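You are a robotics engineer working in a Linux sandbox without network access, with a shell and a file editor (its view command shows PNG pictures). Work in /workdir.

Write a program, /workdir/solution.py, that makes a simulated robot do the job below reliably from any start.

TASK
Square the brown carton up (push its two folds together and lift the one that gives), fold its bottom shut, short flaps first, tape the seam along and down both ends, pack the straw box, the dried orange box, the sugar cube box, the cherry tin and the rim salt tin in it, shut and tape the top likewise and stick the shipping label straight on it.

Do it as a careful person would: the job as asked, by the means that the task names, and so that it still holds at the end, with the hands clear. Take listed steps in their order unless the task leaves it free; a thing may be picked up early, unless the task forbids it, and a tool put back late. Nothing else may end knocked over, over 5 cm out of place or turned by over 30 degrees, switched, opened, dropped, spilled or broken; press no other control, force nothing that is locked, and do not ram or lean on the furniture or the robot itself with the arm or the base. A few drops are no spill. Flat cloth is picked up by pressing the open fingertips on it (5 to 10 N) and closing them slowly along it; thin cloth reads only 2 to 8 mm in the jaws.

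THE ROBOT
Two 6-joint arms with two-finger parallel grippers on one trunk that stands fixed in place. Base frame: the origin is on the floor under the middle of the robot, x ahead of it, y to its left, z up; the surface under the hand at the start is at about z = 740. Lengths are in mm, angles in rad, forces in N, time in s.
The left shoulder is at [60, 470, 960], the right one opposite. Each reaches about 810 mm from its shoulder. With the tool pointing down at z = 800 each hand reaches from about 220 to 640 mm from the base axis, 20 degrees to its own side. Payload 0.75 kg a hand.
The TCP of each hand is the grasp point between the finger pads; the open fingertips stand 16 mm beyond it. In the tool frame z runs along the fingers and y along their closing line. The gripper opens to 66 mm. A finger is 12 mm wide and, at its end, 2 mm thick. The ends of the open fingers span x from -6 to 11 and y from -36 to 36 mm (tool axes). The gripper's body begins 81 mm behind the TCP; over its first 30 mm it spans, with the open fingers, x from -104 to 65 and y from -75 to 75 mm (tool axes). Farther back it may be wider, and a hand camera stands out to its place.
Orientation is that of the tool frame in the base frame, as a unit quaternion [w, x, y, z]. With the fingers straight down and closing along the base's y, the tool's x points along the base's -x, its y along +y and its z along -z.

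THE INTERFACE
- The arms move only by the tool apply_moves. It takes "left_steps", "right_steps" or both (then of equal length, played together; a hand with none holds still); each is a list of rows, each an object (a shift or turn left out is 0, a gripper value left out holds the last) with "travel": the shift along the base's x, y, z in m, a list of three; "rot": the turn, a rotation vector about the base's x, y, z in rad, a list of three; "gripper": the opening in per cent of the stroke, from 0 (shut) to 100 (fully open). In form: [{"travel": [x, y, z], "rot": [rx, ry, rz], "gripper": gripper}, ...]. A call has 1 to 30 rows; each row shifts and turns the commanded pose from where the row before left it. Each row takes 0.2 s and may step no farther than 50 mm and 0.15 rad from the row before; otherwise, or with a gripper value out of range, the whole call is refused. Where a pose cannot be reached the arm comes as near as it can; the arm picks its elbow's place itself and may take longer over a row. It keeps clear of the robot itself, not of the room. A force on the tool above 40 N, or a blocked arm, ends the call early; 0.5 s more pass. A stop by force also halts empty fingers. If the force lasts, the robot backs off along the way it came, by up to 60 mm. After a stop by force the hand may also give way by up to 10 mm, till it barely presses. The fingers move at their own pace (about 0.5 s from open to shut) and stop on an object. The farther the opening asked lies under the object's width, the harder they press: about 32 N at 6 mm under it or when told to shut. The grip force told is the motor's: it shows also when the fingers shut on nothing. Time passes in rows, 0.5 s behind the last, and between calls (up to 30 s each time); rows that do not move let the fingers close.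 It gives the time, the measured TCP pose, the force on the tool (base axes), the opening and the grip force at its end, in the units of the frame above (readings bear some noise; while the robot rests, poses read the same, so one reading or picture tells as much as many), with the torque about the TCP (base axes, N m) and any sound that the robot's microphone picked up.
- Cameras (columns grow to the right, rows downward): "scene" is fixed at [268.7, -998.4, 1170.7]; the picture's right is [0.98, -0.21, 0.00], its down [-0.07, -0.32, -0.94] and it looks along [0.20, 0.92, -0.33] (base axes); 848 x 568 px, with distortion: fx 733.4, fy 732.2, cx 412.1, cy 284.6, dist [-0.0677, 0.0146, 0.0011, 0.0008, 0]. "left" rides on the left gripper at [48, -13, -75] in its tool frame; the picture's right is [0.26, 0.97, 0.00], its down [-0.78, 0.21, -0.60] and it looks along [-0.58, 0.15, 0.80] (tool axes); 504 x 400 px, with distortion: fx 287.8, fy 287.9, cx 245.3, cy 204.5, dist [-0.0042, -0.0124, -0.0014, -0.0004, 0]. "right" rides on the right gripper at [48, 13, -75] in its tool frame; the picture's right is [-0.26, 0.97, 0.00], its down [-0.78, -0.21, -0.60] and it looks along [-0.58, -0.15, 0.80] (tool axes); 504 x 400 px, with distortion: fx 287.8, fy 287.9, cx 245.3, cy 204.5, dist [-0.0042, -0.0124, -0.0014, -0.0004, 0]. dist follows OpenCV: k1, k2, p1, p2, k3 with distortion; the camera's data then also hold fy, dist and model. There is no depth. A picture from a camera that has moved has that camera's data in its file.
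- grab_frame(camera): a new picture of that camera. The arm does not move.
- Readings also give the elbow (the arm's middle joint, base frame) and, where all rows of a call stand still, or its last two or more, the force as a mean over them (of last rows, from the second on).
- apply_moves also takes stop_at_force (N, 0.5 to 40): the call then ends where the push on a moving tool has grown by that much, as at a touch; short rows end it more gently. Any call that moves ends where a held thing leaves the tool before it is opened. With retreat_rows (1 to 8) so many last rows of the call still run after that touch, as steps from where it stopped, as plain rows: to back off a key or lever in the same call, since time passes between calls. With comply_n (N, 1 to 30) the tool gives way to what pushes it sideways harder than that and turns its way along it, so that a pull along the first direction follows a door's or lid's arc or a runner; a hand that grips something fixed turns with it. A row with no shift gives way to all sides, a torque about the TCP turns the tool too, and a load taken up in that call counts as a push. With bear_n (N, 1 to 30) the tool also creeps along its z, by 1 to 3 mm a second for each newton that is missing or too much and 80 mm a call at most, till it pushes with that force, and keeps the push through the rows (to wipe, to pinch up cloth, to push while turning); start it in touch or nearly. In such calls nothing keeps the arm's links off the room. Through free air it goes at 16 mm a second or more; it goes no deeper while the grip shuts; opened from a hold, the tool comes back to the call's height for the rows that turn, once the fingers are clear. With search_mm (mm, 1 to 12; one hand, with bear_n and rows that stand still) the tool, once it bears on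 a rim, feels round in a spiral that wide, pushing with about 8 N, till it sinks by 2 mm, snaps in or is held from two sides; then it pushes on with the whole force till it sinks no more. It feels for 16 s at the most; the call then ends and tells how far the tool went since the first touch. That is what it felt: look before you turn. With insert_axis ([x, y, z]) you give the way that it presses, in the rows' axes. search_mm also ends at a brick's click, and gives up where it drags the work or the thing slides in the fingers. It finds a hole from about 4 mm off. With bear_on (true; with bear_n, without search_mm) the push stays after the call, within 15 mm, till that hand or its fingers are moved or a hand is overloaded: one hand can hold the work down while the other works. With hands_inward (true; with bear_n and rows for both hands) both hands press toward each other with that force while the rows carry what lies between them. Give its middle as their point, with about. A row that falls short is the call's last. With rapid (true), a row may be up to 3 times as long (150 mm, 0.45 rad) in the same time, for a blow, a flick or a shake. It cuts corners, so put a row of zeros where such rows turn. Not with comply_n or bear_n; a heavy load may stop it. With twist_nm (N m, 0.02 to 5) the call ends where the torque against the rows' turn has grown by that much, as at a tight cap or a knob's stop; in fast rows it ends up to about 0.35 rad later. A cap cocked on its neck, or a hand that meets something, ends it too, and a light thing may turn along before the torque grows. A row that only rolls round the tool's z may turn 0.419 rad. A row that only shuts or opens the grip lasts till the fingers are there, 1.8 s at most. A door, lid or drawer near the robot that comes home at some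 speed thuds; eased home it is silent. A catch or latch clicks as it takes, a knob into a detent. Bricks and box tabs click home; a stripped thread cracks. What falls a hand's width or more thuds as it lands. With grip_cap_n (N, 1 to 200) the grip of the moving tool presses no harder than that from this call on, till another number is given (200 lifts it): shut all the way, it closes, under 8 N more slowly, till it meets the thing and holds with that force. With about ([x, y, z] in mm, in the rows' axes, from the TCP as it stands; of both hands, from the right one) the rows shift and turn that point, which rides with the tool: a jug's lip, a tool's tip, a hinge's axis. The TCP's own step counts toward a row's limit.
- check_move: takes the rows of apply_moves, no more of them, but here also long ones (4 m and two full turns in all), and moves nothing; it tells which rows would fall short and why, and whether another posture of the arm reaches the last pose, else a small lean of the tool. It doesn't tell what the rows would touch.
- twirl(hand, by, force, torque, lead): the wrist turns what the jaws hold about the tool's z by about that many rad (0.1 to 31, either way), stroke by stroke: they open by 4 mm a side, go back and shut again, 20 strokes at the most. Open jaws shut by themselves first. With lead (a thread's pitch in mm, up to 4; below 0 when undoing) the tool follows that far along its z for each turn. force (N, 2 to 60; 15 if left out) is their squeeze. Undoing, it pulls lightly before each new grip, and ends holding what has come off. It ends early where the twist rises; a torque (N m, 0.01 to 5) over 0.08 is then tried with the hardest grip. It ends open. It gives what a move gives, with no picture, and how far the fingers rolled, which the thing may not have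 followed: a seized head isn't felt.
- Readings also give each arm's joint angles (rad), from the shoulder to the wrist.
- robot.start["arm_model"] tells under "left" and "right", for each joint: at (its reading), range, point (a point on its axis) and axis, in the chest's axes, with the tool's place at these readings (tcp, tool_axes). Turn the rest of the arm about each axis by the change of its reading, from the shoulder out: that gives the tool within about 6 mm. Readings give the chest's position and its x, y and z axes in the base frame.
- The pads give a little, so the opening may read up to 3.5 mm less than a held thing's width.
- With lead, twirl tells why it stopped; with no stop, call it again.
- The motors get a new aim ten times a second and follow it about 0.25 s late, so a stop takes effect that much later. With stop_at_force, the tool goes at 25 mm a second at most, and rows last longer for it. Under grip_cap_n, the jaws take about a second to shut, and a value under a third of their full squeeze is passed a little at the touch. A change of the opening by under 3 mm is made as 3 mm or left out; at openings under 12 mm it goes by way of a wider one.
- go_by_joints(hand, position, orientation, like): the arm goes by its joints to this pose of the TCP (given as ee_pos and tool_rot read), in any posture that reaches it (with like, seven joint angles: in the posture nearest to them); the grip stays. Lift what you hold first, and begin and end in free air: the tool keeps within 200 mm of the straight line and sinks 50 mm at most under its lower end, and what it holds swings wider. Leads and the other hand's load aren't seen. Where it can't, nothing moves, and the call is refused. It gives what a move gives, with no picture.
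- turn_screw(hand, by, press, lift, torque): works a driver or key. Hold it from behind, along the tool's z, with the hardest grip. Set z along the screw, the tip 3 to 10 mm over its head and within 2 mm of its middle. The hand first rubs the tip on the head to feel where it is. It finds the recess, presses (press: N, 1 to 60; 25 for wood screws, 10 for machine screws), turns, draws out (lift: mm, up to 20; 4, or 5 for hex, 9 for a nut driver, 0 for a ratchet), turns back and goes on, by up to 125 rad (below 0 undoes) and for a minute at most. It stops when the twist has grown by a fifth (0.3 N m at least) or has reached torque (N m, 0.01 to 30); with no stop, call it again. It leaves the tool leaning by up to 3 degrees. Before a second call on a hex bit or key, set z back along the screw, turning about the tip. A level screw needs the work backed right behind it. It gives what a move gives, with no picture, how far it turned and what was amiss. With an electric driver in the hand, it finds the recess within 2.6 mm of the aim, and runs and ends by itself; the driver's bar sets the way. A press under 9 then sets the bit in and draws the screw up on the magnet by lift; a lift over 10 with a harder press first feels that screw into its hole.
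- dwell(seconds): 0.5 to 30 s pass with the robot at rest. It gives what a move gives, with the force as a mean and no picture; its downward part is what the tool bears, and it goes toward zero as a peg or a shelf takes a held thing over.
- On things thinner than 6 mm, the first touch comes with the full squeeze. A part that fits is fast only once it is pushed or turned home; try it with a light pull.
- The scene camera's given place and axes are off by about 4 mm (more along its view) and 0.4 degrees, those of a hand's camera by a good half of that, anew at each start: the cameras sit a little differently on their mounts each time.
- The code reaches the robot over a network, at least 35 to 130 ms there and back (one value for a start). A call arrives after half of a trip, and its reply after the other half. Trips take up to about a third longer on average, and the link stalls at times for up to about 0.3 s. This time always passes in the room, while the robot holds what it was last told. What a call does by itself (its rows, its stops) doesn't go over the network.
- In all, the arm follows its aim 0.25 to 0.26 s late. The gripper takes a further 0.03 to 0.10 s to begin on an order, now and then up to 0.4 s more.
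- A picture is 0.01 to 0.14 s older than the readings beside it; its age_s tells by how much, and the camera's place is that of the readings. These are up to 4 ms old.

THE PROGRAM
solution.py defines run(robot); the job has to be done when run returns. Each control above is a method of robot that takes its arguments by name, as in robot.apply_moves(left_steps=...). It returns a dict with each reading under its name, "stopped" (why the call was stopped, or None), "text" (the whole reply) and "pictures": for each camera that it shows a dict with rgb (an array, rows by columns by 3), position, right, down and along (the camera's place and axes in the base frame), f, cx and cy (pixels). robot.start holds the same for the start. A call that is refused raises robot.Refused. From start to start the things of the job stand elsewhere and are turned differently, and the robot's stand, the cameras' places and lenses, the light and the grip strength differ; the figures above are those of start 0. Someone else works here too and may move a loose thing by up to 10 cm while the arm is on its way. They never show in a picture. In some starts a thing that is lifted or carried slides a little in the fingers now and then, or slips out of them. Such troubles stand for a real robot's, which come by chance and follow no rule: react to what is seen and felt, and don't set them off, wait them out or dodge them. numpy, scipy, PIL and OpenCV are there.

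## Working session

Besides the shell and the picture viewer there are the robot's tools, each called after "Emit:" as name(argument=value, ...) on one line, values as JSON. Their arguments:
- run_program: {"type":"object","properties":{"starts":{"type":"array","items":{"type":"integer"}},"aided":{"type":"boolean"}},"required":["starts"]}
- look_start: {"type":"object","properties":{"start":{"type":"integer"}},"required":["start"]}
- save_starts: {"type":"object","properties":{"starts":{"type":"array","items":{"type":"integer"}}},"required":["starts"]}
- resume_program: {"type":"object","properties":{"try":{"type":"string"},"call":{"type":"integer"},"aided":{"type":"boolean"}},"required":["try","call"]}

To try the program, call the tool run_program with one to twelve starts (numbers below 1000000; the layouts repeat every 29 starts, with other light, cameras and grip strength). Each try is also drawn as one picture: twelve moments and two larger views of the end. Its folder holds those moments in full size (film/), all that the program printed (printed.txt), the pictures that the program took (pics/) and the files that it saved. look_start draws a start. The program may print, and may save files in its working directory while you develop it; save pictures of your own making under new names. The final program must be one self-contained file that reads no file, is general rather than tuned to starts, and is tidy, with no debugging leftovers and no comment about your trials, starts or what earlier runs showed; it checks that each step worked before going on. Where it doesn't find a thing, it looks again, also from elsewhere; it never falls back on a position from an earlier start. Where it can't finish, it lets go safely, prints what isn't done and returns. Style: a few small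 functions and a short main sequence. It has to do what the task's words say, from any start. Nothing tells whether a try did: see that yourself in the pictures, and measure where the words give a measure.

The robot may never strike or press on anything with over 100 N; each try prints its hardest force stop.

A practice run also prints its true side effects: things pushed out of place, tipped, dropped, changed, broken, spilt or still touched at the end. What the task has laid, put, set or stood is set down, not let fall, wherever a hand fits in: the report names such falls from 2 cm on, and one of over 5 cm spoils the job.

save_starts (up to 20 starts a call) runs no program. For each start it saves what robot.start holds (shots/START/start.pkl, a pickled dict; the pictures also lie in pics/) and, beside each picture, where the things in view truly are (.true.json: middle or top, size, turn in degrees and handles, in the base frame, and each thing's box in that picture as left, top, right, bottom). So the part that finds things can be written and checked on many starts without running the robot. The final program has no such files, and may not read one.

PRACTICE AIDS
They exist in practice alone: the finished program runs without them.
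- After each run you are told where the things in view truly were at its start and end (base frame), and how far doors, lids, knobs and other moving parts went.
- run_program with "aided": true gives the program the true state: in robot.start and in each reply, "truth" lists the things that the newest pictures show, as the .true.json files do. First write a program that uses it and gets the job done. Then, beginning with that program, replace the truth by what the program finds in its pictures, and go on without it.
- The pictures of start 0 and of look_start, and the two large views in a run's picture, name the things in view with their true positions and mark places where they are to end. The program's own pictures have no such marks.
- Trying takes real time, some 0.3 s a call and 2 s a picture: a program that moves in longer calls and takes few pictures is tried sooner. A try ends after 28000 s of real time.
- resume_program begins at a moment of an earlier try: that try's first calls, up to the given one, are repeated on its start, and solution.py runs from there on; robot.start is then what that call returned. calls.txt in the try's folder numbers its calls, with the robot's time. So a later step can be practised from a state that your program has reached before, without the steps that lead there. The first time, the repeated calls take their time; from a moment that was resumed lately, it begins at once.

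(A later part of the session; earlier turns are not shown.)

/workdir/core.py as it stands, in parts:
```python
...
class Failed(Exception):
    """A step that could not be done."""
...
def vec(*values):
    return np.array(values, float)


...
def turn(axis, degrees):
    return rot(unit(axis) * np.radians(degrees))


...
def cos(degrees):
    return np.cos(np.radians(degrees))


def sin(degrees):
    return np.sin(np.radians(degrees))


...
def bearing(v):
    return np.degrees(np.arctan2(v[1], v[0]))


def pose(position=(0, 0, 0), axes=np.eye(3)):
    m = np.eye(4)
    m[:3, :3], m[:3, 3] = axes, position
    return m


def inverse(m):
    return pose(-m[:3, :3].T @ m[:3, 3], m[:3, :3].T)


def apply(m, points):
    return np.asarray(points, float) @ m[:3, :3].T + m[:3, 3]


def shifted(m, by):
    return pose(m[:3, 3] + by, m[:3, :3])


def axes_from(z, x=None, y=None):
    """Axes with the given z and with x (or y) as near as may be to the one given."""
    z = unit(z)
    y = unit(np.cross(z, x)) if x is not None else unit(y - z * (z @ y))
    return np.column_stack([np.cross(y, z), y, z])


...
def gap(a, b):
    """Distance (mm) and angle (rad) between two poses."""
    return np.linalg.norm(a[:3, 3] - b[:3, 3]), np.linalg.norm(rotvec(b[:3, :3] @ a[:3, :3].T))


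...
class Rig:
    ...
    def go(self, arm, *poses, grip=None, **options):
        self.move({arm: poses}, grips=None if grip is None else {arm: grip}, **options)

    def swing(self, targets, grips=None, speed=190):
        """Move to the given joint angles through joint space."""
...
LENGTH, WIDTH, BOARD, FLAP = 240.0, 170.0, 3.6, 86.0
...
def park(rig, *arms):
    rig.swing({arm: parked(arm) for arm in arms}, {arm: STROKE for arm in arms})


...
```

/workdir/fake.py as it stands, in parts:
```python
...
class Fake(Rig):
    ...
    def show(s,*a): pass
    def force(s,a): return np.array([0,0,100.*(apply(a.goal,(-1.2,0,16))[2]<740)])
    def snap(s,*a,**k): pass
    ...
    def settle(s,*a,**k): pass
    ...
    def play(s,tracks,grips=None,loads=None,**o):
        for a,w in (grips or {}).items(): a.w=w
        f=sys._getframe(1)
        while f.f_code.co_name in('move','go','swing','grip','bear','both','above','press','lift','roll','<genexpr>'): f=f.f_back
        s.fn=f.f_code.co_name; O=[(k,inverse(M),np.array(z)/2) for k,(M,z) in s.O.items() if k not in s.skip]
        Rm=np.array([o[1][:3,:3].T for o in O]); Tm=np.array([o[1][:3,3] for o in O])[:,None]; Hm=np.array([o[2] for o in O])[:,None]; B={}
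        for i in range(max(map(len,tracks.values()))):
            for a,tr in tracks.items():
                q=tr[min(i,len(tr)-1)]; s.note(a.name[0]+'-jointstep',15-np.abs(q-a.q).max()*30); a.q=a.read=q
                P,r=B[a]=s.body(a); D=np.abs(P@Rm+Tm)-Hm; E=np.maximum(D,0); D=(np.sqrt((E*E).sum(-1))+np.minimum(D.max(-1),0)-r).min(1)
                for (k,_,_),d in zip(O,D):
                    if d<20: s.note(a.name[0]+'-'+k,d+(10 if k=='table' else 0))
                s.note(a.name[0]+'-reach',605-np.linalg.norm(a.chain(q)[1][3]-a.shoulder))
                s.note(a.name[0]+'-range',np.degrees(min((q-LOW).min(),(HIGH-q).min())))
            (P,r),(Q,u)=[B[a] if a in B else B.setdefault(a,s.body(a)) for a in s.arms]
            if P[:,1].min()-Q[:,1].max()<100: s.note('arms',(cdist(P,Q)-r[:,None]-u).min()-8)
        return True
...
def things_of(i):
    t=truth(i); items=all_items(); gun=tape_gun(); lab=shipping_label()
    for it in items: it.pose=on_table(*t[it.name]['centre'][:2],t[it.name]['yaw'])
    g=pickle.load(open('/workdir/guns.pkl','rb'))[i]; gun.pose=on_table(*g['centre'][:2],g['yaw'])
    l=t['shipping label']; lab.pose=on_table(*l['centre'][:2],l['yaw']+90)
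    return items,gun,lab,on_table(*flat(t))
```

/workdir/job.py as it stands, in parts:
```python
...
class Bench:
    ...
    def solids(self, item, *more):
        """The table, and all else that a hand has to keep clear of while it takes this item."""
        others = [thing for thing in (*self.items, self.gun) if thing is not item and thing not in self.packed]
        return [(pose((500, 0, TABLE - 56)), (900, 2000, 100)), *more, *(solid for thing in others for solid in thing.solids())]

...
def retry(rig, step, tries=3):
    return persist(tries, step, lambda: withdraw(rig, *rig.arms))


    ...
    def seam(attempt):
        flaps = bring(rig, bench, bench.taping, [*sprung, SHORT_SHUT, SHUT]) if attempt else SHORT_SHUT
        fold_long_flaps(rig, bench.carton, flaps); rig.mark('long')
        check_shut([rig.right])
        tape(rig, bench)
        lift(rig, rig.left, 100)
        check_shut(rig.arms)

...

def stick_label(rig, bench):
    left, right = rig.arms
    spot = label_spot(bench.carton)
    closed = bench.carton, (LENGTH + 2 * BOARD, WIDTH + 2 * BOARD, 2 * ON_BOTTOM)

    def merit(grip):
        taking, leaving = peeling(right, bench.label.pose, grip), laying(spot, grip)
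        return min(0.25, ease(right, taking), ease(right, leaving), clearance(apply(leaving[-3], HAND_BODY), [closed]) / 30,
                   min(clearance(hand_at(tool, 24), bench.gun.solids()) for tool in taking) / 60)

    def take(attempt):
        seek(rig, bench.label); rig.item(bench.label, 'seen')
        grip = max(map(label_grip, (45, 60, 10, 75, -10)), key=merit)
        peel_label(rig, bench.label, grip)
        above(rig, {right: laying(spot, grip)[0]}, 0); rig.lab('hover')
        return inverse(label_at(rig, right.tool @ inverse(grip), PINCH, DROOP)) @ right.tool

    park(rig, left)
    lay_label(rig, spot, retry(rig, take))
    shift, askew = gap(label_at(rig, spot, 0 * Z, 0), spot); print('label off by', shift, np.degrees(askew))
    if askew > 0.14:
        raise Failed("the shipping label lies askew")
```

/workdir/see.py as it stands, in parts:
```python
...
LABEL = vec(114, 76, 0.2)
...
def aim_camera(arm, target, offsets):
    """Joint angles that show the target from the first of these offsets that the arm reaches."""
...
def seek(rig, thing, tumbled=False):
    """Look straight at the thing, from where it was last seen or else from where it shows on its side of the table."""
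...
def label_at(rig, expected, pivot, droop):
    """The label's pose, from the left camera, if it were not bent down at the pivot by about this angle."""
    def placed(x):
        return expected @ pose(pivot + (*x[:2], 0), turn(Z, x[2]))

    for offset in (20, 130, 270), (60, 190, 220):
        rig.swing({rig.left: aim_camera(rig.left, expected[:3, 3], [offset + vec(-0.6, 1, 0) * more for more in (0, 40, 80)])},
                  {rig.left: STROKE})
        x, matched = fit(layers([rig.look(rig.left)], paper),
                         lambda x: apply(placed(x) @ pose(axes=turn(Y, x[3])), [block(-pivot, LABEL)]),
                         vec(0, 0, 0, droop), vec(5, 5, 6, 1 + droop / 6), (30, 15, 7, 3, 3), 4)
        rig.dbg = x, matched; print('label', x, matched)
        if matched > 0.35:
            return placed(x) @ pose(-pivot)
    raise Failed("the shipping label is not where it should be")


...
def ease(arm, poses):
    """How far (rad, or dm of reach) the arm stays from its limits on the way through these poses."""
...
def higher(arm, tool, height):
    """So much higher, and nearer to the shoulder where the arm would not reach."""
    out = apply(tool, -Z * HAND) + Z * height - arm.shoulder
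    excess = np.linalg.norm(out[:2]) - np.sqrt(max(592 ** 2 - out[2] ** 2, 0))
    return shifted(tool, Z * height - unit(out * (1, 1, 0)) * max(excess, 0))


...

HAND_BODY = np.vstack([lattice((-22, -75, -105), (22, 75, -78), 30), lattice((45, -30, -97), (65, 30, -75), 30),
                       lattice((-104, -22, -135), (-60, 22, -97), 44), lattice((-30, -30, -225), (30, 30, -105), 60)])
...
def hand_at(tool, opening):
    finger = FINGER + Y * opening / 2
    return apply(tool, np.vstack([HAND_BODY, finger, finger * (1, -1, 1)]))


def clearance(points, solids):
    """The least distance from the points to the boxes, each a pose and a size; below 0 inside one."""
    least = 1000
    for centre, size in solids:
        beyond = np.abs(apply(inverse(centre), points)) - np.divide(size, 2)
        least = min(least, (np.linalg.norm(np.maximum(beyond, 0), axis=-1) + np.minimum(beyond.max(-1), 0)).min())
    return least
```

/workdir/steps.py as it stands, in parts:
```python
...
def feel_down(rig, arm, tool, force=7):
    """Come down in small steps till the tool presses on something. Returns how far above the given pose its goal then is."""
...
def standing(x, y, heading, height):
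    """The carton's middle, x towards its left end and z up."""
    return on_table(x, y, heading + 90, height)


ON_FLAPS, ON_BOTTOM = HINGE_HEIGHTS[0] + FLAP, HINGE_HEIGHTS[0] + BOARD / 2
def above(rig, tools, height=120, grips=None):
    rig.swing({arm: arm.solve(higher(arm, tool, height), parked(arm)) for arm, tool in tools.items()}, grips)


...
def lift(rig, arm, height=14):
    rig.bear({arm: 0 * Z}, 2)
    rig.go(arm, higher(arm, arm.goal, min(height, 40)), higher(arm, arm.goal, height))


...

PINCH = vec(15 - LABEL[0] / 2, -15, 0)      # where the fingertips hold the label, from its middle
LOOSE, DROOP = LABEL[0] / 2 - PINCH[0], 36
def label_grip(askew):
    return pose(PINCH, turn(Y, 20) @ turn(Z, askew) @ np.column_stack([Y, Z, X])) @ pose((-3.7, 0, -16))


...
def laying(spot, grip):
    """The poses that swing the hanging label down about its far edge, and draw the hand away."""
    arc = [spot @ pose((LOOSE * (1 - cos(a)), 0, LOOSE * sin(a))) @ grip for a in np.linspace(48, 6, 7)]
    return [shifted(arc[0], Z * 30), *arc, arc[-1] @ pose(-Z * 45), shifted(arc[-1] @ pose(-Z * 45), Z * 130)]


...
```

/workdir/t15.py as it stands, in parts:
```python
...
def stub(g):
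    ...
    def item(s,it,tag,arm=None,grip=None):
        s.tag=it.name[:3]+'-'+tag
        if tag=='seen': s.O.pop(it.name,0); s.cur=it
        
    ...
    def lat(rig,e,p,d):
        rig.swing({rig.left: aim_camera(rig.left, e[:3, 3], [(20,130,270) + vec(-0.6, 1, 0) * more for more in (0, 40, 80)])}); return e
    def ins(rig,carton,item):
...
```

```bash
cd /workdir; cat > t17.py <<'E'
from fake import *
from job import *
PLATFORM=(pose((32,0,683)),(300,1600,300))
def dab(spot,carton,along,lean,height=0):
    push=turn(Z,-25)@-carton[:3,0]
    return pose(apply(spot,(along,0,height)),axes_from(push*sin(lean)-Z*cos(lean),x=-push))@pose((-8.6,0,-16))
def peel(arm,label,grip,back):
    tool=label@pose(Z*75)@grip
    return [higher(arm, tool @ pose(-Z * back), 130), tool @ pose(-Z * back), tool, shifted(tool, Z * 80), higher(arm, tool, 170)]
ask=(-75,-60,-45,-10,10,45,60,75,90)
print(' '*22,*[f'{a:5d}' for a in ask])
for i in range(29):
    g=Fake(i); items,gun,lab,F=things_of(i); R=g.right
    foreign=[v for k,v in g.O.items() if k not in('label','feeder','roll','handle','nose','platform','table','leaflet') and k not in [t.name for t in items]]
    row=[]
    for a in ask:
        grip=label_grip(a); w=peel(R,lab.pose,grip,40); P=np.vstack([hand_at(t,24) for t in w])
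        e,p,gn,fo=ease(R,w)*100,clearance(P,[PLATFORM]),clearance(P,gun.solids()),clearance(P,foreign)
        m=min(e,p,gn,fo); row.append(f'{min(m,99):4.0f}'+'epgf'[int(np.argmin([e,p,gn,fo]))])
    print(f'{i:2d} {lab.pose[0,3]:4.0f} {lab.pose[1,3]:5.0f} {(bearing(lab.pose[:3,0])+90)%180-90:4.0f} {F[0,3]:4.0f}',*row)
for x,y in (410,-70),(380,-35),(350,-35),(440,-70):
    carton=standing(x,y,60,ON_BOTTOM); closed=carton,(LENGTH+2*BOARD,WIDTH+2*BOARD,2*ON_BOTTOM)
    for flip in 180,0:
      for along in 40,12,-20,-50:
        spot=carton@pose((along,42,ON_BOTTOM),turn(Z,flip)); row=[]
        for a in ask:
            w=laying(spot,label_grip(a)); P=np.vstack([hand_at(t,24) for t in w])
            d=dab(spot,carton,32,38)
            v=[ease(R,w)*100,clearance(P,[PLATFORM]),clearance(apply(w[-3],HAND_BODY),[closed]),cdist(P,hand_at(d,44)).min(),100*ease(g.left,[dab(spot,carton,s,38) for s in(-46,46)])]
            row.append(f'{min(*v,99):4.0f}'+'epchl'[int(np.argmin(v))])
        print(f'{x} {y} {flip:3d} {along:4d}      ',*row)
E
python3 t17.py; sed -n '/^def things_of/,$p' fake.py | head -3
```

```text
                         -75   -60   -45   -10    10    45    60    75    90
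 0  565  -505    0  475  -20g   -6g   -4g    5e   48e   46e   33e   15e -100e
 1  454  -432    2  458   38e   45e   30p   23e   22e   36p   49e   38e   23e
 2  565  -455    0  475  -20g   -8g   -8g   25e   28e   49e   37e   22e    0e
 3  515  -455    0  425  -18g   -6g    5g   26e   29e   54e   43e   30e   12e
 4  603  -524  -19  466 -100e   -9g   -6g   52g -100e   50e   39e   25e    6e
 5  615  -415  -13  378 -100e  -11g    6g   47e   17e   51e   41e   27e   10e
 6  442  -594   34  421   -4p   -6p    6p   34p   53p   13e -100e -100e -100e
 7  465  -455    0  375  -20g  -10g   12g   25e   26e   39p   48e   36e   21e
 8  515  -455    0  425  -21g   -8g   -3g   26e   29e   54e   43e   30e   12e
 9  615  -355    0  525 -100e   -4g    9g   51e -100e   47e   35e   20e -100e
10  515  -455    0  425  -21g   -7g   -7g   26e   29e   54e   43e   30e   12e
11  564  -554   32  396   23g   39e -100e   57e   46e    4e -100e -100e -100e
12  386  -570  -25  461   -2g    9g   26p -100e -100e  -14p  -15p  -16p   11p
13  470  -509   -7  443   -8g    7g   25g   26e   29e   30p   47e   35e   19e
14  565  -505    0  475  -21g  -12g   -7g    5e   48e   46e   33e   15e -100e
15  565  -505    0  475  -20g   -7g   -7g    5e   48e   46e   33e   15e -100e
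16  390  -481  -34  391   -8g   -9g   -1g   11p   -6p -100e  -18p  -32p  -21p
17  478  -448    8  422   14g   45e   33p -100e   37e   54e   44e   29e   11e
18  565  -505    0  475  -18g   -6g   17g    5e   48e   46e   33e   15e -100e
19  465  -555    0  375  -20g   -7g   -7g   11e   36p   39p   40e   24e    2e
20  565  -505    0  475  -20g   -8g   -9g    5e   48e   46e   33e   15e -100e
21  502  -482  -26  404   -4g   -0g   26g   54e   38e   25p   29p   43e   31e
22  553  -491    5  383   -3g    8g   35g -100e   29f    0f    3f    7f -100e
23  407  -463  -18  434   -8g   -0g   16g   11p -100e   -1p   -8p    1p   35e
24  411  -461   29  397  -10p   -6p -100e   24p   33p   45e   25e    6e -100e
25  557  -450    9  435   10g   35e   42e -100e   55e   46e   32e   14e -100e
26  538  -546   33  384   40g   37e -100e   60e   50e   12e -100e -100e -100e
27  515  -455    0  425  -18g  -10g    9g   26e   29e    8f    2f   -1f    4f
28  496  -475  -28  385  -27g  -27g   -8g   19g   39e   18p   20p   44e   33e
410 -70 180   40       -100e -100e -100e    1p   -8p  -17p  -21p  -20p    1e
410 -70 180   12       -100e -100e -100e    3h   -2p  -14p  -14p    1h    3h
410 -70 180  -20       -100e -100e -100e   -1c   -0c    0p    4h -100e    3h
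410 -70 180  -50       -100e -100e -100e -100l -100l -100l -100l -100e -100l
410 -70   0   40         23c    7c  -13c  -12c -100e -100e -100e -100e -100e
410 -70   0   12         23c    7c    1c    5c -100e -100e -100e -100e -100e
410 -70   0  -20          6l    6l    6l -100e -100e -100e -100e -100e -100e
410 -70   0  -50       -100l -100l -100l -100e -100e -100e -100e -100e -100e
380 -35 180   40       -100e -100e -100e   -7p  -16p  -24p  -28p  -34p -100e
380 -35 180   12       -100e -100e -100e   -2p   -8p  -20p  -27p  -26p -100e
380 -35 180  -20       -100e -100e -100e   -1c   -2p  -14p  -14p    1h    3h
380 -35 180  -50       -100e -100e -100e  -22c  -17c   -3p    4h -100e    3h
380 -35   0   40         21l    7c  -13c  -12c -100e -100e -100e -100e -100e
380 -35   0   12         23c    7c    1c    5c -100e -100e -100e -100e -100e
380 -35   0  -20         23c   18c   18c -100e -100e -100e -100e -100e -100e
380 -35   0  -50         25l   25l   25l -100e -100e -100e -100e -100e -100e
350 -35 180   40       -100e -100e -100e -100e  -17p  -31p  -34p  -41p -100e
350 -35 180   12       -100e -100e -100e  -12p  -17p  -24p  -31p  -34p -100e
350 -35 180  -20       -100e -100e -100e   -4p   -8p  -20p  -27p  -27p -100e
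350 -35 180  -50       -100e -100e -100e  -22c  -17c  -14p  -14p   -2p    3h
350 -35   0   40         22l    7c  -13c  -12c -100e -100e -100e -100e -100e
350 -35   0   12         23c    7c    1c    5c -100e -100e -100e -100e -100e
350 -35   0  -20         23c   18c   18c   19e -100e -100e -100e -100e -100e
350 -35   0  -50         29c   30c   31l    9e -100e -100e -100e -100e -100e
440 -70 180   40       -100e -100e -100e    3h    2h  -12p  -11p    1h    3h
440 -70 180   12       -100e -100e -100e    3h    2h    3h    4h -100e    3h
440 -70 180  -20       -100e -100e -100e -100l -100l -100l -100l -100e -100l
440 -70 180  -50       -100e -100e -100e -100l -100l -100l -100l -100e -100l
440 -70   0   40         23c    7c  -13c -100e -100e -100e -100e -100e -100e
440 -70   0   12         19l    7c    1c -100e -100e -100e -100e -100e -100e
440 -70   0  -20       -100l -100l -100l -100e -100e -100e -100e -100e -100e
440 -70   0  -50       -100l -100l -100l -100e -100e -100e -100e -100e -100e
def things_of(i):
    t=truth(i); items=all_items(); gun=tape_gun(); lab=shipping_label()
    for it in items: it.pose=on_table(*t[it.name]['centre'][:2],t[it.name]['yaw'])
```

```bash
cd /workdir; ls runs/ | grep ^086; ls runs/086_start0 | head -40; cat mont.py; grep -n "def lab" -A12 dev.py; cat runs/086_start0/printed.txt | tail -20
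```

```text
086_start0
calls.txt
film
film.png
load.pkl
marks.pkl
p_057_scene.pkl
p_057_scene.png
p_058_right.pkl
p_058_right.png
p_060_scene.pkl
p_060_scene.png
p_061_right.pkl
p_061_right.png
p_063_scene.pkl
p_063_scene.png
p_065_scene.pkl
p_065_scene.png
p_067_scene.pkl
p_067_scene.png
p_069_scene.pkl
p_069_scene.png
p_071_scene.pkl
p_071_scene.png
p_072_right.pkl
p_072_right.png
p_074_scene.pkl
p_074_scene.png
p_075_right.pkl
p_075_right.png
p_077_scene.pkl
p_077_scene.png
p_078_right.pkl
p_078_right.png
pics
printed.txt
solution.py
import sys,glob,cv2,numpy as np,os
# mont.py run pattern cols scale
run=sorted(glob.glob(f'/workdir/runs/{sys.argv[1]}*'))[-1] if sys.argv[1]!='last' else sorted(glob.glob('/workdir/runs/*'),key=os.path.getmtime)[-1]
fs=sorted(sum([glob.glob(f'{run}/{p}') for p in sys.argv[2].split(',')],[])); cols=int(sys.argv[3]); H=int(sys.argv[4])
ims=[]
for f in fs:
    im=cv2.imread(f); s=H/im.shape[0]
    im=cv2.resize(im,None,fx=s,fy=s,interpolation=cv2.INTER_CUBIC if s>1 else cv2.INTER_AREA)
    im=np.clip(255*(im/255.)**.75,0,255).astype(np.uint8)
    cv2.putText(im,os.path.basename(f)[:-4],(5,18),0,.6,(0,255,255),2); ims.append(im)
W=max(i.shape[1] for i in ims)
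ims=[np.pad(i,((0,H-i.shape[0]),(0,W-i.shape[1]),(0,0))) for i in ims]
while len(ims)%cols: ims.append(ims[0]*0)
cv2.imwrite('/workdir/v/m.png',np.vstack([np.hstack(ims[i:i+cols]) for i in range(0,len(ims),cols)])); print(run,len(fs))
48:    def lab(s,tag):
49-        t=s.truth['shipping label']; print(f'#{s.n} label {tag}',t['centre'],t['yaw'],'tilt',t['tilt'],t['foot_top_z'],{k:v for k,v in t.items() if k not in('name','centre','size','yaw','tilt','foot_top_z','box')} if tag=='dabbed' else '','' if 'shipping label' in s.seen else 'STALE','e',np.round(s.right.tool[:3,3]-s.right.goal[:3,3]),'F',np.round(s.force(s.right)),np.round(s.force(s.left)))
50-    def where(s,C,square=0,flaps=()):
51-        print(f'#{s.n} located',np.round(C[:3,3],1),round(bearing(C[:3,0])-90,1),'sq',round(square,1),np.round(flaps),'m',round(s.dbg[1],2),end=' | '); s.angles()
52-    def mark(s,name):
53-        while name in s.states: name+='2'
54-        d={k:v for k,v in s.__dict__.items() if k not in('robot','reply','states')}
55-        s.states[name]=pickle.dumps(d); pickle.dump(s.states,open('marks.pkl','wb')); print(f'== mark {name} at call {s.n}')
56-    @classmethod
57-    def resume(cls,robot,run,name):
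58-        s=cls.__new__(cls); s.states=pickle.load(open(f'/workdir/runs/{run}/marks.pkl','rb'))
59-        s.__dict__.update(pickle.loads(s.states[name])); s.robot=robot; s.heard=''
60-        s.states={k:s.states[k] for k in list(s.states)[:list(s.states).index(name)+1]}
[[   1.      0.01    0.    568.34]
 [  -0.01    1.      0.   -509.  ]
 [   0.      0.      1.    740.  ]
 [   0.      0.      0.      1.  ]]
[array([-0.57,  0.76,  1.91,  1.63,  1.27, -0.84]), array([-0.57,  0.76,  1.91, -1.51, -1.27,  2.3 ])]
#56 at {'centre': [565.0, -505.0, 815.0], 'size': [76.0, 114.0, 0.0], 'yaw': -90.0, 'tilt': 0, 'foot_top_z': [814.0, 816.0]} w 24.1 e [ 0.1 -0.5 -0. ] F [-7.  3.  4.] [-0.59  0.76  1.91  1.68  1.29 -0.87]
#59 pinched {'centre': [566.0, -505.0, 821.0], 'size': [76.0, 114.0, 0.0], 'yaw': -90.0, 'tilt': 0, 'foot_top_z': [815.0, 827.0]} w 0.0 e [ 2.  -0.4  3.5] F [-10.   0.  12.] [-0.59  0.76  1.91  1.69  1.3  -0.88]
#62 up0 {'centre': [563.0, -503.0, 826.0], 'size': [76.0, 114.0, 0.0], 'yaw': -90.0, 'tilt': 11, 'foot_top_z': [815.0, 838.0]} w 0.0 e [-0.3  0.6 -0.8] F [ 6. -4. -8.] [-0.59  0.72  1.93  1.67  1.29 -0.84]
#64 up1 {'centre': [564.0, -504.0, 836.0], 'size': [76.0, 114.0, 0.0], 'yaw': -89.0, 'tilt': 22, 'foot_top_z': [815.0, 857.0]} w 0.0 e [-1.2  0.2 -0.9] F [ 1. -0. -5.] [-0.58  0.67  1.93  1.66  1.28 -0.78]
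#66 up2 {'centre': [571.0, -507.0, 850.0], 'size': [76.0, 114.0, 0.0], 'yaw': -86.0, 'tilt': 35, 'foot_top_z': [817.0, 883.0]} w 0.0 e [0.  0.3 0.1] F [-2.  1. -5.] [-0.56  0.61  1.9   1.65  1.26 -0.7 ]
#68 up3 {'centre': [575.0, -507.0, 890.0], 'size': [76.0, 114.0, 0.0], 'yaw': -86.0, 'tilt': 36, 'foot_top_z': [857.0, 923.0]} w 0.0 e [-0.4 -1.   0.4] F [-2.  0. -6.] [-0.56  0.52  1.89  1.61  1.26 -0.58]
#70 up4 {'centre': [556.0, -505.0, 949.0], 'size': [76.0, 114.0, 0.0], 'yaw': -86.0, 'tilt': 36, 'foot_top_z': [916.0, 983.0]} w 0.0 e [ 0.4 -0.1 -0.2] F [ 9. -5. -4.] [-0.59  0.34  1.93  1.56  1.29 -0.45]
#73 carried {'centre': [494.0, -356.0, 949.0], 'size': [76.0, 114.0, 0.0], 'yaw': -86.0, 'tilt': 36, 'foot_top_z': [916.0, 982.0]} w 0.0 e [-0.7 -1.3  1. ] F [ 6. -3. -4.] [-0.24  0.06  2.38  1.88  1.06 -0.65]
#76 opened {'centre': [489.0, -353.0, 941.0], 'size': [76.0, 114.0, 0.0], 'yaw': -89.0, 'tilt': 41, 'foot_top_z': [906.0, 977.0]} w 20.0 e [-1.   0.1  0.7] F [ 6. -3. -5.] [-0.23  0.05  2.38  1.89  1.06 -0.65]
```

```bash
cd /workdir; python3 - <<'E'
import cv2,numpy as np
R='runs/086_start0/'
ims=[cv2.resize(cv2.imread(R+f'p_{n:03d}_scene.png')[60:400,430:848],None,fx=1.1,fy=1.1,interpolation=cv2.INTER_CUBIC) for n in(60,65,69)]
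b=[cv2.resize(cv2.imread(R+f'p_{n:03d}_right.png'),(ims[0].shape[1],ims[0].shape[0])) for n in (61,72,78)]
cv2.imwrite('v/m.png',np.vstack([np.hstack(ims),np.hstack(b)]))
E
```

```text
(no output)
```

View /workdir/v/m.png

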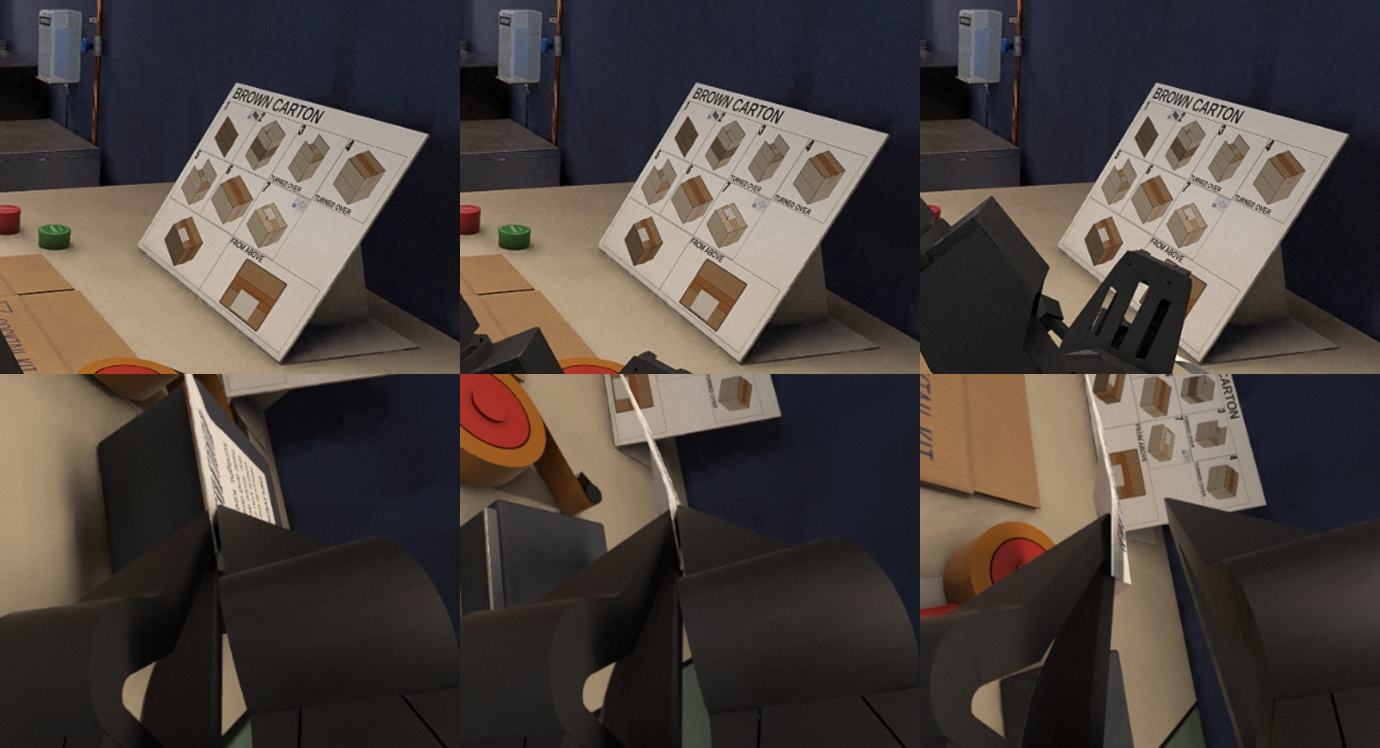

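```bash
cd /workdir; cat > t17.py <<'E'
from fake import *
from job import *
PLATFORM=(pose((32,0,683)),(300,1600,300))
def lg(a,p): return pose(PINCH, turn(Y, p) @ turn(Z, a) @ np.column_stack([Y, Z, X])) @ pose((-3.7, 0, -16))
def dab(spot,carton,along,lean,height=0):
    push=turn(Z,-25)@-carton[:3,0]
    return pose(apply(spot,(along,0,height)),axes_from(push*sin(lean)-Z*cos(lean),x=-push))@pose((-8.6,0,-16))
def peel(arm,label,grip,back):
    tool=label@pose(Z*75)@grip
    return [higher(arm, tool @ pose(-Z * back), 130), tool @ pose(-Z * back), tool, shifted(tool, Z * 80), higher(arm, tool, 170)]
ask=(-45,-30,-15,0,15,30)
print(' '*22,*[f'{a:5d}' for a in ask]*3)
for i in range(29):
    g=Fake(i); items,gun,lab,F=things_of(i); R=g.right
    foreign=[v for k,v in g.O.items() if k not in('label','feeder','roll','handle','nose','platform','table','leaflet') and k not in [t.name for t in items]]
    row=[]
    for pt in 20,32,45:
      for a in ask:
        grip=lg(a,pt); w=peel(R,lab.pose,grip,40); P=np.vstack([hand_at(t,24) for t in w])
        e,p,gn,fo=ease(R,w)*100,clearance(P,[PLATFORM]),clearance(P,gun.solids()),clearance(P,foreign)
        m=min(e,p,gn,fo); row.append(f'{min(m,99):4.0f}'+'epgf'[int(np.argmin([e,p,gn,fo]))] if m>-99 else '    -')
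      row.append('|')
    print(f'{i:2d} {lab.pose[0,3]:4.0f} {lab.pose[1,3]:5.0f} {(bearing(lab.pose[:3,0])+90)%180-90:4.0f} {F[0,3]:4.0f}',*row)
for x,y in (410,-70),(380,-35),(465,-70):
    carton=standing(x,y,60,ON_BOTTOM); closed=carton,(LENGTH+2*BOARD,WIDTH+2*BOARD,2*ON_BOTTOM)
    for flip in 0,:
      for along in 40,15,0:
        spot=carton@pose((along,42,ON_BOTTOM),turn(Z,flip)); row=[]
        for pt in 32,45,55:
          for a in ask:
            w=laying(spot,lg(a,pt)); P=np.vstack([hand_at(t,24) for t in w])
            d=dab(spot,carton,32,38)
            v=[ease(R,w)*100,clearance(P,[PLATFORM]),clearance(apply(w[-3],HAND_BODY),[closed]),cdist(P,hand_at(d,44)).min(),100*ease(g.left,[dab(spot,carton,s,38) for s in(-46,46)])]
            row.append(f'{min(*v,99):4.0f}'+'epchl'[int(np.argmin(v))] if min(v)>-99 else '    '+'epchl'[int(np.argmin(v))])
          row.append('|')
        print(f'{x} {y} {flip:3d} {along:4d}      ',*row)
E
python3 t17.py
```

```text
                         -45   -30   -15     0    15    30   -45   -30   -15     0    15    30   -45   -30   -15     0    15    30
 0  565  -505    0  475   -4g    4g   22e   13e   59e   57e |    3e    2e    4e    6e   47e   66e |     -     -     -     -   40e   71e |
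 1  454  -432    2  458   30p   31p   28e     -   26e   33p |   15e    9e     -     -   29e   47e |     -     -     -     -   33e   56e |
 2  565  -455    0  475   -8g   18g   43e     -   45e   59e |    2e    2e    1e     -   33e   69e |     -     -     -     -   30e   63e |
 3  515  -455    0  425    5g   32g   44e     -   45e   57p |    9e    7e    4e     -   37e   67e |     -     -     -     -   31e   67e |
 4  603  -524  -19  466   -6g   22g   46g   33e    3e   54e |     -     -     -     -    3e   43e |     -     -     -     -    6e   42e |
 5  615  -415  -13  378    6g   24g   40e   46e     -   36e |     -     -     -     -     -   30e |     -     -     -     -     -   32e |
 6  442  -594   34  421    6p   19p   30p   43p   50e   36e |   23e   47e   61p   72e   61e   41e |    3e   37e   57e   77e   70e   44e |
 7  465  -455    0  375   12g   34g   29e     -   31e   36p |   14e    8e     -     -   34e   52e |     -     -     -     -   35e   60e |
 8  515  -455    0  425   -3g   24g   44e     -   45e   57p |    9e    7e    4e     -   37e   67e |     -     -     -     -   31e   67e |
 9  615  -355    0  525    9g   29e   47e   28e    9e   55e |     -     -     -     -    6e   45e |     -     -     -     -   10e   45e |
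10  515  -455    0  425   -7g   18g   36g     -   45e   57p |    8g    7e    4e     -   37e   67e |     -     -     -     -   31e   67e |
11  564  -554   32  396     -   40e   59e   53e   42e   28e |    3e   23e   55e   63e   50e   34e |     -   10e   36e   63e   56e   39e |
12  386  -570  -25  461   26p   15p    5p     -     -  -18p |   21e   13e     -     -     -  -15p |     -     -     -     -   18p    8p |
13  470  -509   -7  443   25g   43p   30e     -   33e   31p |   13e    8e    0e     -   36e   54e |     -     -     -     -   35e   63e |
14  565  -505    0  475   -7g    1g   22e   13e   59e   57e |    2g    2e    4e    6e   47e   66e |     -     -     -     -   40e   71e |
15  565  -505    0  475   -7g   20g   22e   13e   59e   57e |    3e    2e    4e    6e   47e   66e |     -     -     -     -   40e   71e |
16  390  -481  -34  391   -1g   22g   13p    4p     -     - |    4g   31e   28p    6p     -     - |    6e    3e     -     -     -     - |
17  478  -448    8  422   33p   34p   19e   21e   43e   48p |   12e    6e    1e   14e   46e   67e |     -     -     -     -   47e   75e |
18  565  -505    0  475   17g   41g   22e   13e   59e   57e |    3e    2e    4e    6e   47e   66e |     -     -     -     -   40e   71e |
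19  465  -555    0  375   -7g   15g     -   34e   36p   36p |   10g    7e     -   34e   55e   73e |     -     -     -   22e   56e   81e |
20  565  -505    0  475   -9g   16g   22e   13e   59e   57e |    3e    2e    4e    6e   47e   66e |     -     -     -     -   40e   71e |
21  502  -482  -26  404   26g   43e   50e   48e   21e   16e |   12e   14e   15e   17e   10e   22e |     -     -     -     -     -   29e |
22  553  -491    5  383   35g   57g   10e   26e   10f    7f |    6e    5e    9e   16e   26f    7f |     -     -     -   10e   40f   12f |
23  407  -463  -18  434   16g   25p   16p    4p     -     - |   19g   22e   15e     -     -     - |     -     -     -     -     -   22e |
24  411  -461   29  397     -     -   21p   29p   38p   56p |    9e     -   20e   37p   58p   70e |     -     -   22e   46e   68e   73e |
25  557  -450    9  435   42e   58e   12e   24e   64e   56e |    5e    4e   10e   13e   53e   65e |     -     -     -    8e   44e   71e |
26  538  -546   33  384     -   43e   62e   56e   46e   33e |     -   26e   58e   67e   55e   40e |     -   12e   39e   64e   62e   45e |
27  515  -455    0  425    9g   34g   44e     -   45e   31f |    9e    7e    4e     -   37e   28f |     -     -     -     -   31e   39f |
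28  496  -475  -28  385   -8g    1g   12g   29g   33e    5e |   -1g   15e   17e   19e   19e   15e |     -     -     -     -     -   22e |
410 -70   0   40         -8c   -9c   -8c     e     e     e |    7c    9c   18c     e     e     e |   21c   19h   22h     e     e     e |
410 -70   0   15          3c    4c   16c     e     e     e |    8c   11c   25c     e     e     e |   21c   19h   22h     e     e     e |
410 -70   0    0          9c   11c   22e     e     e     e |   20c   24c   24l     e     e     e |   22h   19h   22h     e     e     e |
380 -35   0   40         -8c   -9c   -8c     e     e     e |    7c    9c   18c     e     e     e |   21l   19h   21l     e     e     e |
380 -35   0   15          3c    4c   16c     e     e     e |    8c   11c   23l     e     e     e |   21c   19h   22h     e     e     e |
380 -35   0    0          9c   11c   23c     e     e     e |   20c   24c   25l     e     e     e |   22h   19h   22h     e     e     e |
465 -70   0   40         -8c   -9c     e     e     e     e |    7c    9c    4e     e     e     e |   21c   19h   11e     e     e     e |
465 -70   0   15          3c    4c     e     e     e     e |    7l    7l     e     e     e     e |    7l    7l     e     e     e     e |
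465 -70   0    0           l     l     e     e     e     e |     l     l     e     e     e     e |     l     l     e     e     e     e |
```

```bash
cd /workdir; python3 - <<'E'
s=open('steps.py').read()
i=s.index("PINCH = vec(15")
s=s[:i]+'''PINCH = vec(15 - LABEL[0] / 2, -10, 0)      # where the fingertips hold the label, from its middle
LOOSE, DROOP = LABEL[0] / 2 - PINCH[0], 56


def label_grip(askew, pitch):
    """One finger under the label's edge and one over it, pointing along it and down."""
    return pose(PINCH, turn(Y, pitch) @ turn(Z, askew) @ np.column_stack([Y, Z, X])) @ pose((-3.7, 0, -16))


def label_spot(carton, along):
    """Where the label belongs: on one flap, along the seam."""
    return carton @ pose((along, 42, ON_BOTTOM))


def peeling(arm, label, askew):
    """The poses by which the hand comes to the label's free edge, and lifts it off the feeder."""
    tool = label @ pose(Z * 75) @ label_grip(askew, 20)
    return [higher(arm, tool @ pose(-Z * 36), 130), tool @ pose(-Z * 36), tool, shifted(tool, Z * 80), higher(arm, tool, 170)]


def laying(arm, spot, grip):
    """The poses that swing the hanging label down about its far edge, and draw the hand away."""
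    arc = [spot @ pose((LOOSE * (1 - cos(a)) + (DROOP - a) / 20, 0, LOOSE * sin(a))) @ grip for a in np.linspace(DROOP + 6, 6, 8)]
    clear = shifted(arc[-1], -spot[:3, 0] * 25 + Z * 8)
    return [higher(arm, arc[0], 25), *arc, clear, higher(arm, clear, 40), higher(arm, clear, 130)]


def dabbing(spot, along, height=0):
    """The left fingertips side by side on the label."""
    push = turn(Z, -20) @ -spot[:3, 0]
    return pose(apply(spot, (along, 0, height)), axes_from(push * sin(42) - Z * cos(42), x=-push)) @ pose((-8.6, 0, -16))


def peel_label(rig, way):
    arm = rig.right
    above(rig, {arm: way[0]}, 0, {arm: 24})
    rig.go(arm, way[1])
    rig.settle(arm)
    rig.go(arm, way[2], speed=40)
    rig.settle(arm)
    rig.grip(arm, 0); rig.lab('pinched')
    rig.go(arm, *way[3:], speed=60); rig.lab('peeled')


def lay_label(rig, spot, grip):
    """Lay the label down, hold it with the left hand while the right one comes free, and press it on all along."""
    left, right = rig.arms
    way = laying(right, spot, grip)

    def dab(opening, *alongs):
        for along in alongs:
            rig.go(left, shifted(left.goal, Z * 14), dabbing(spot, along, height + 14), speed=70, grip=opening)
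            rig.go(left, dabbing(spot, along, height), speed=40)
        rig.lab('dabbed')

    above(rig, {left: dabbing(spot, 42)}, 130, {left: 44})
    rig.go(right, way[1])
    rig.settle(right)
    rig.go(right, *way[2:-3], speed=40); rig.lab('laid'); rig.show('', left)
    rig.go(left, dabbing(spot, 42, 25))
    rig.settle(left, within=2)
    height = feel_down(rig, left, dabbing(spot, 42)); rig.lab(f'held {height}')
    dab(44, 22, 2)
    rig.go(right, right.goal @ pose(Y * 5), grip=13); rig.lab('opened')
    rig.go(right, *way[-3:-1], speed=30); rig.lab('drawn'); rig.show('', left)
    rig.go(right, way[-1])
    park(rig, right)
    dab(44, -16, -32, -46)
    dab(6, -48, -24, 0, 24, 48)
    lift(rig, left, 120)
'''
open('steps.py','w').write(s)
s=open('job.py').read()
i=s.index("def stick_label")
s=s[:i]+'''def stick_label(rig, bench):
    left, right = rig.arms
    closed = bench.carton, (LENGTH + 2 * BOARD, WIDTH + 2 * BOARD, 2 * ON_BOTTOM)

    def merit(choice):
        askew, spot = choice
        taking, leaving = peeling(right, bench.label.pose, askew), laying(right, spot, label_grip(askew, 52))
        return min(0.25, ease(right, taking), ease(right, leaving), ease(left, [dabbing(spot, -48)]),
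                   clearance(apply(leaving[-4], HAND_BODY), [closed]) / 50,
                   clearance(np.vstack([hand_at(tool, 24) for tool in taking]), [PLATFORM, *bench.gun.solids()]) / 80)

    def take(attempt):
        seek(rig, bench.label); rig.item(bench.label, 'seen')
        askew, spot = max(((askew, label_spot(bench.carton, along)) for askew in (-15, -30, -8, -22, -40)
                           for along in (10, 25, 45)), key=merit); print('askew', askew, merit((askew, spot)))
        peel_label(rig, peeling(right, bench.label.pose, askew))
        grip = label_grip(askew, 52)
        above(rig, {right: laying(right, spot, grip)[0]}, 0); rig.lab('hover')
        return spot, inverse(label_at(rig, right.tool @ inverse(grip), PINCH, DROOP)) @ right.tool

    park(rig, left)
    spot, grip = retry(rig, take)
    lay_label(rig, spot, grip)
    shift, askew = gap(label_at(rig, spot, 0 * Z, 0), spot); print('label off by', shift, np.degrees(askew))
    if askew > 0.14:
        raise Failed("the shipping label lies askew")
'''
open('job.py','w').write(s)
s=open('see.py').read()
s=s.replace('''HAND_BODY = np.vstack(''','''PLATFORM = pose((32, 0, 683)), (300, 1600, 300)      # that the arms stand on
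HAND_BODY = np.vstack(''')
s=s.replace('''    for offset in (20, 130, 270), (60, 190, 220):
        rig.swing({rig.left: aim_camera(rig.left, expected[:3, 3], [offset + vec(-0.6, 1, 0) * more for more in (0, 40, 80)])},
''','''    for offset in (-130, 110, 230), (-60, 190, 220):
        rig.swing({rig.left: aim_camera(rig.left, expected[:3, 3], [offset + vec(-0.6, 1, 0) * more for more in (0, 40, 80)])},
''')
open('see.py','w').write(s)
s=open('t15.py').read()
s=s.replace("(20,130,270)","(-130,110,230)")
open('t15.py','w').write(s)
s=open('fake.py').read()
s=s.replace("'roll','<genexpr>'","'roll','dab','<genexpr>'").replace("100.*(apply(a.goal,(-1.2,0,16))[2]<740)","100.*(apply(a.goal,(-1.2,0,16))[2]<(852 if 'box' in s.O else 740))")
open('fake.py','w').write(s)
E
OMP_NUM_THREADS=1 OPENBLAS_NUM_THREADS=1 python3 t15.py
```

```text
   l-box/feel_down@lab-laid 0:-1 1:-1 2:-1 3:-1 4:-1 5:-1 6:-1 7:-1 8:-1 9:-1 10:-1 11:-1 (+17)
   l-box/lay_label@lab-dabbed 0:-1 1:-1 2:-1 3:-1 4:-1 5:-1 6:-1 7:-1 8:-1 10:-1 11:-1 12:-1 (+14)
   r-platform/flip@above 5:0 24:0 
   l-jointstep/pick_up@dri-gripped 6:2 
   r-handle/reach_folds@after-locate-after-cleared 6:6 21:-10 
   r-handle/flip@above 7:4 
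   l-box/lay_label@lab-held -1.1000000000000005 9:-1 18:-1 24:-1 
   l-leaflet/pick_up@rim-seen 10:0 
   l-leaflet/pick_up@sug-gripped 11:-2 
   r-roll/reach_folds@after-locate-after-cleared 11:-19 
   r-roll/push_folds@after-locate-after-cleared 11:-15 
   r-leaflet/pick_up@sug-seen 19:-2 
   r-handle/push_folds@after-locate-after-cleared 21:-8 
   l-leaflet/pick_up@sug-seen 22:4 27:2 
   r-roll/flip@down 24:-13 
   l-reach/pick_up@che-left 26:5 
   l-range/pick_up@rim-seen 26:5 
```

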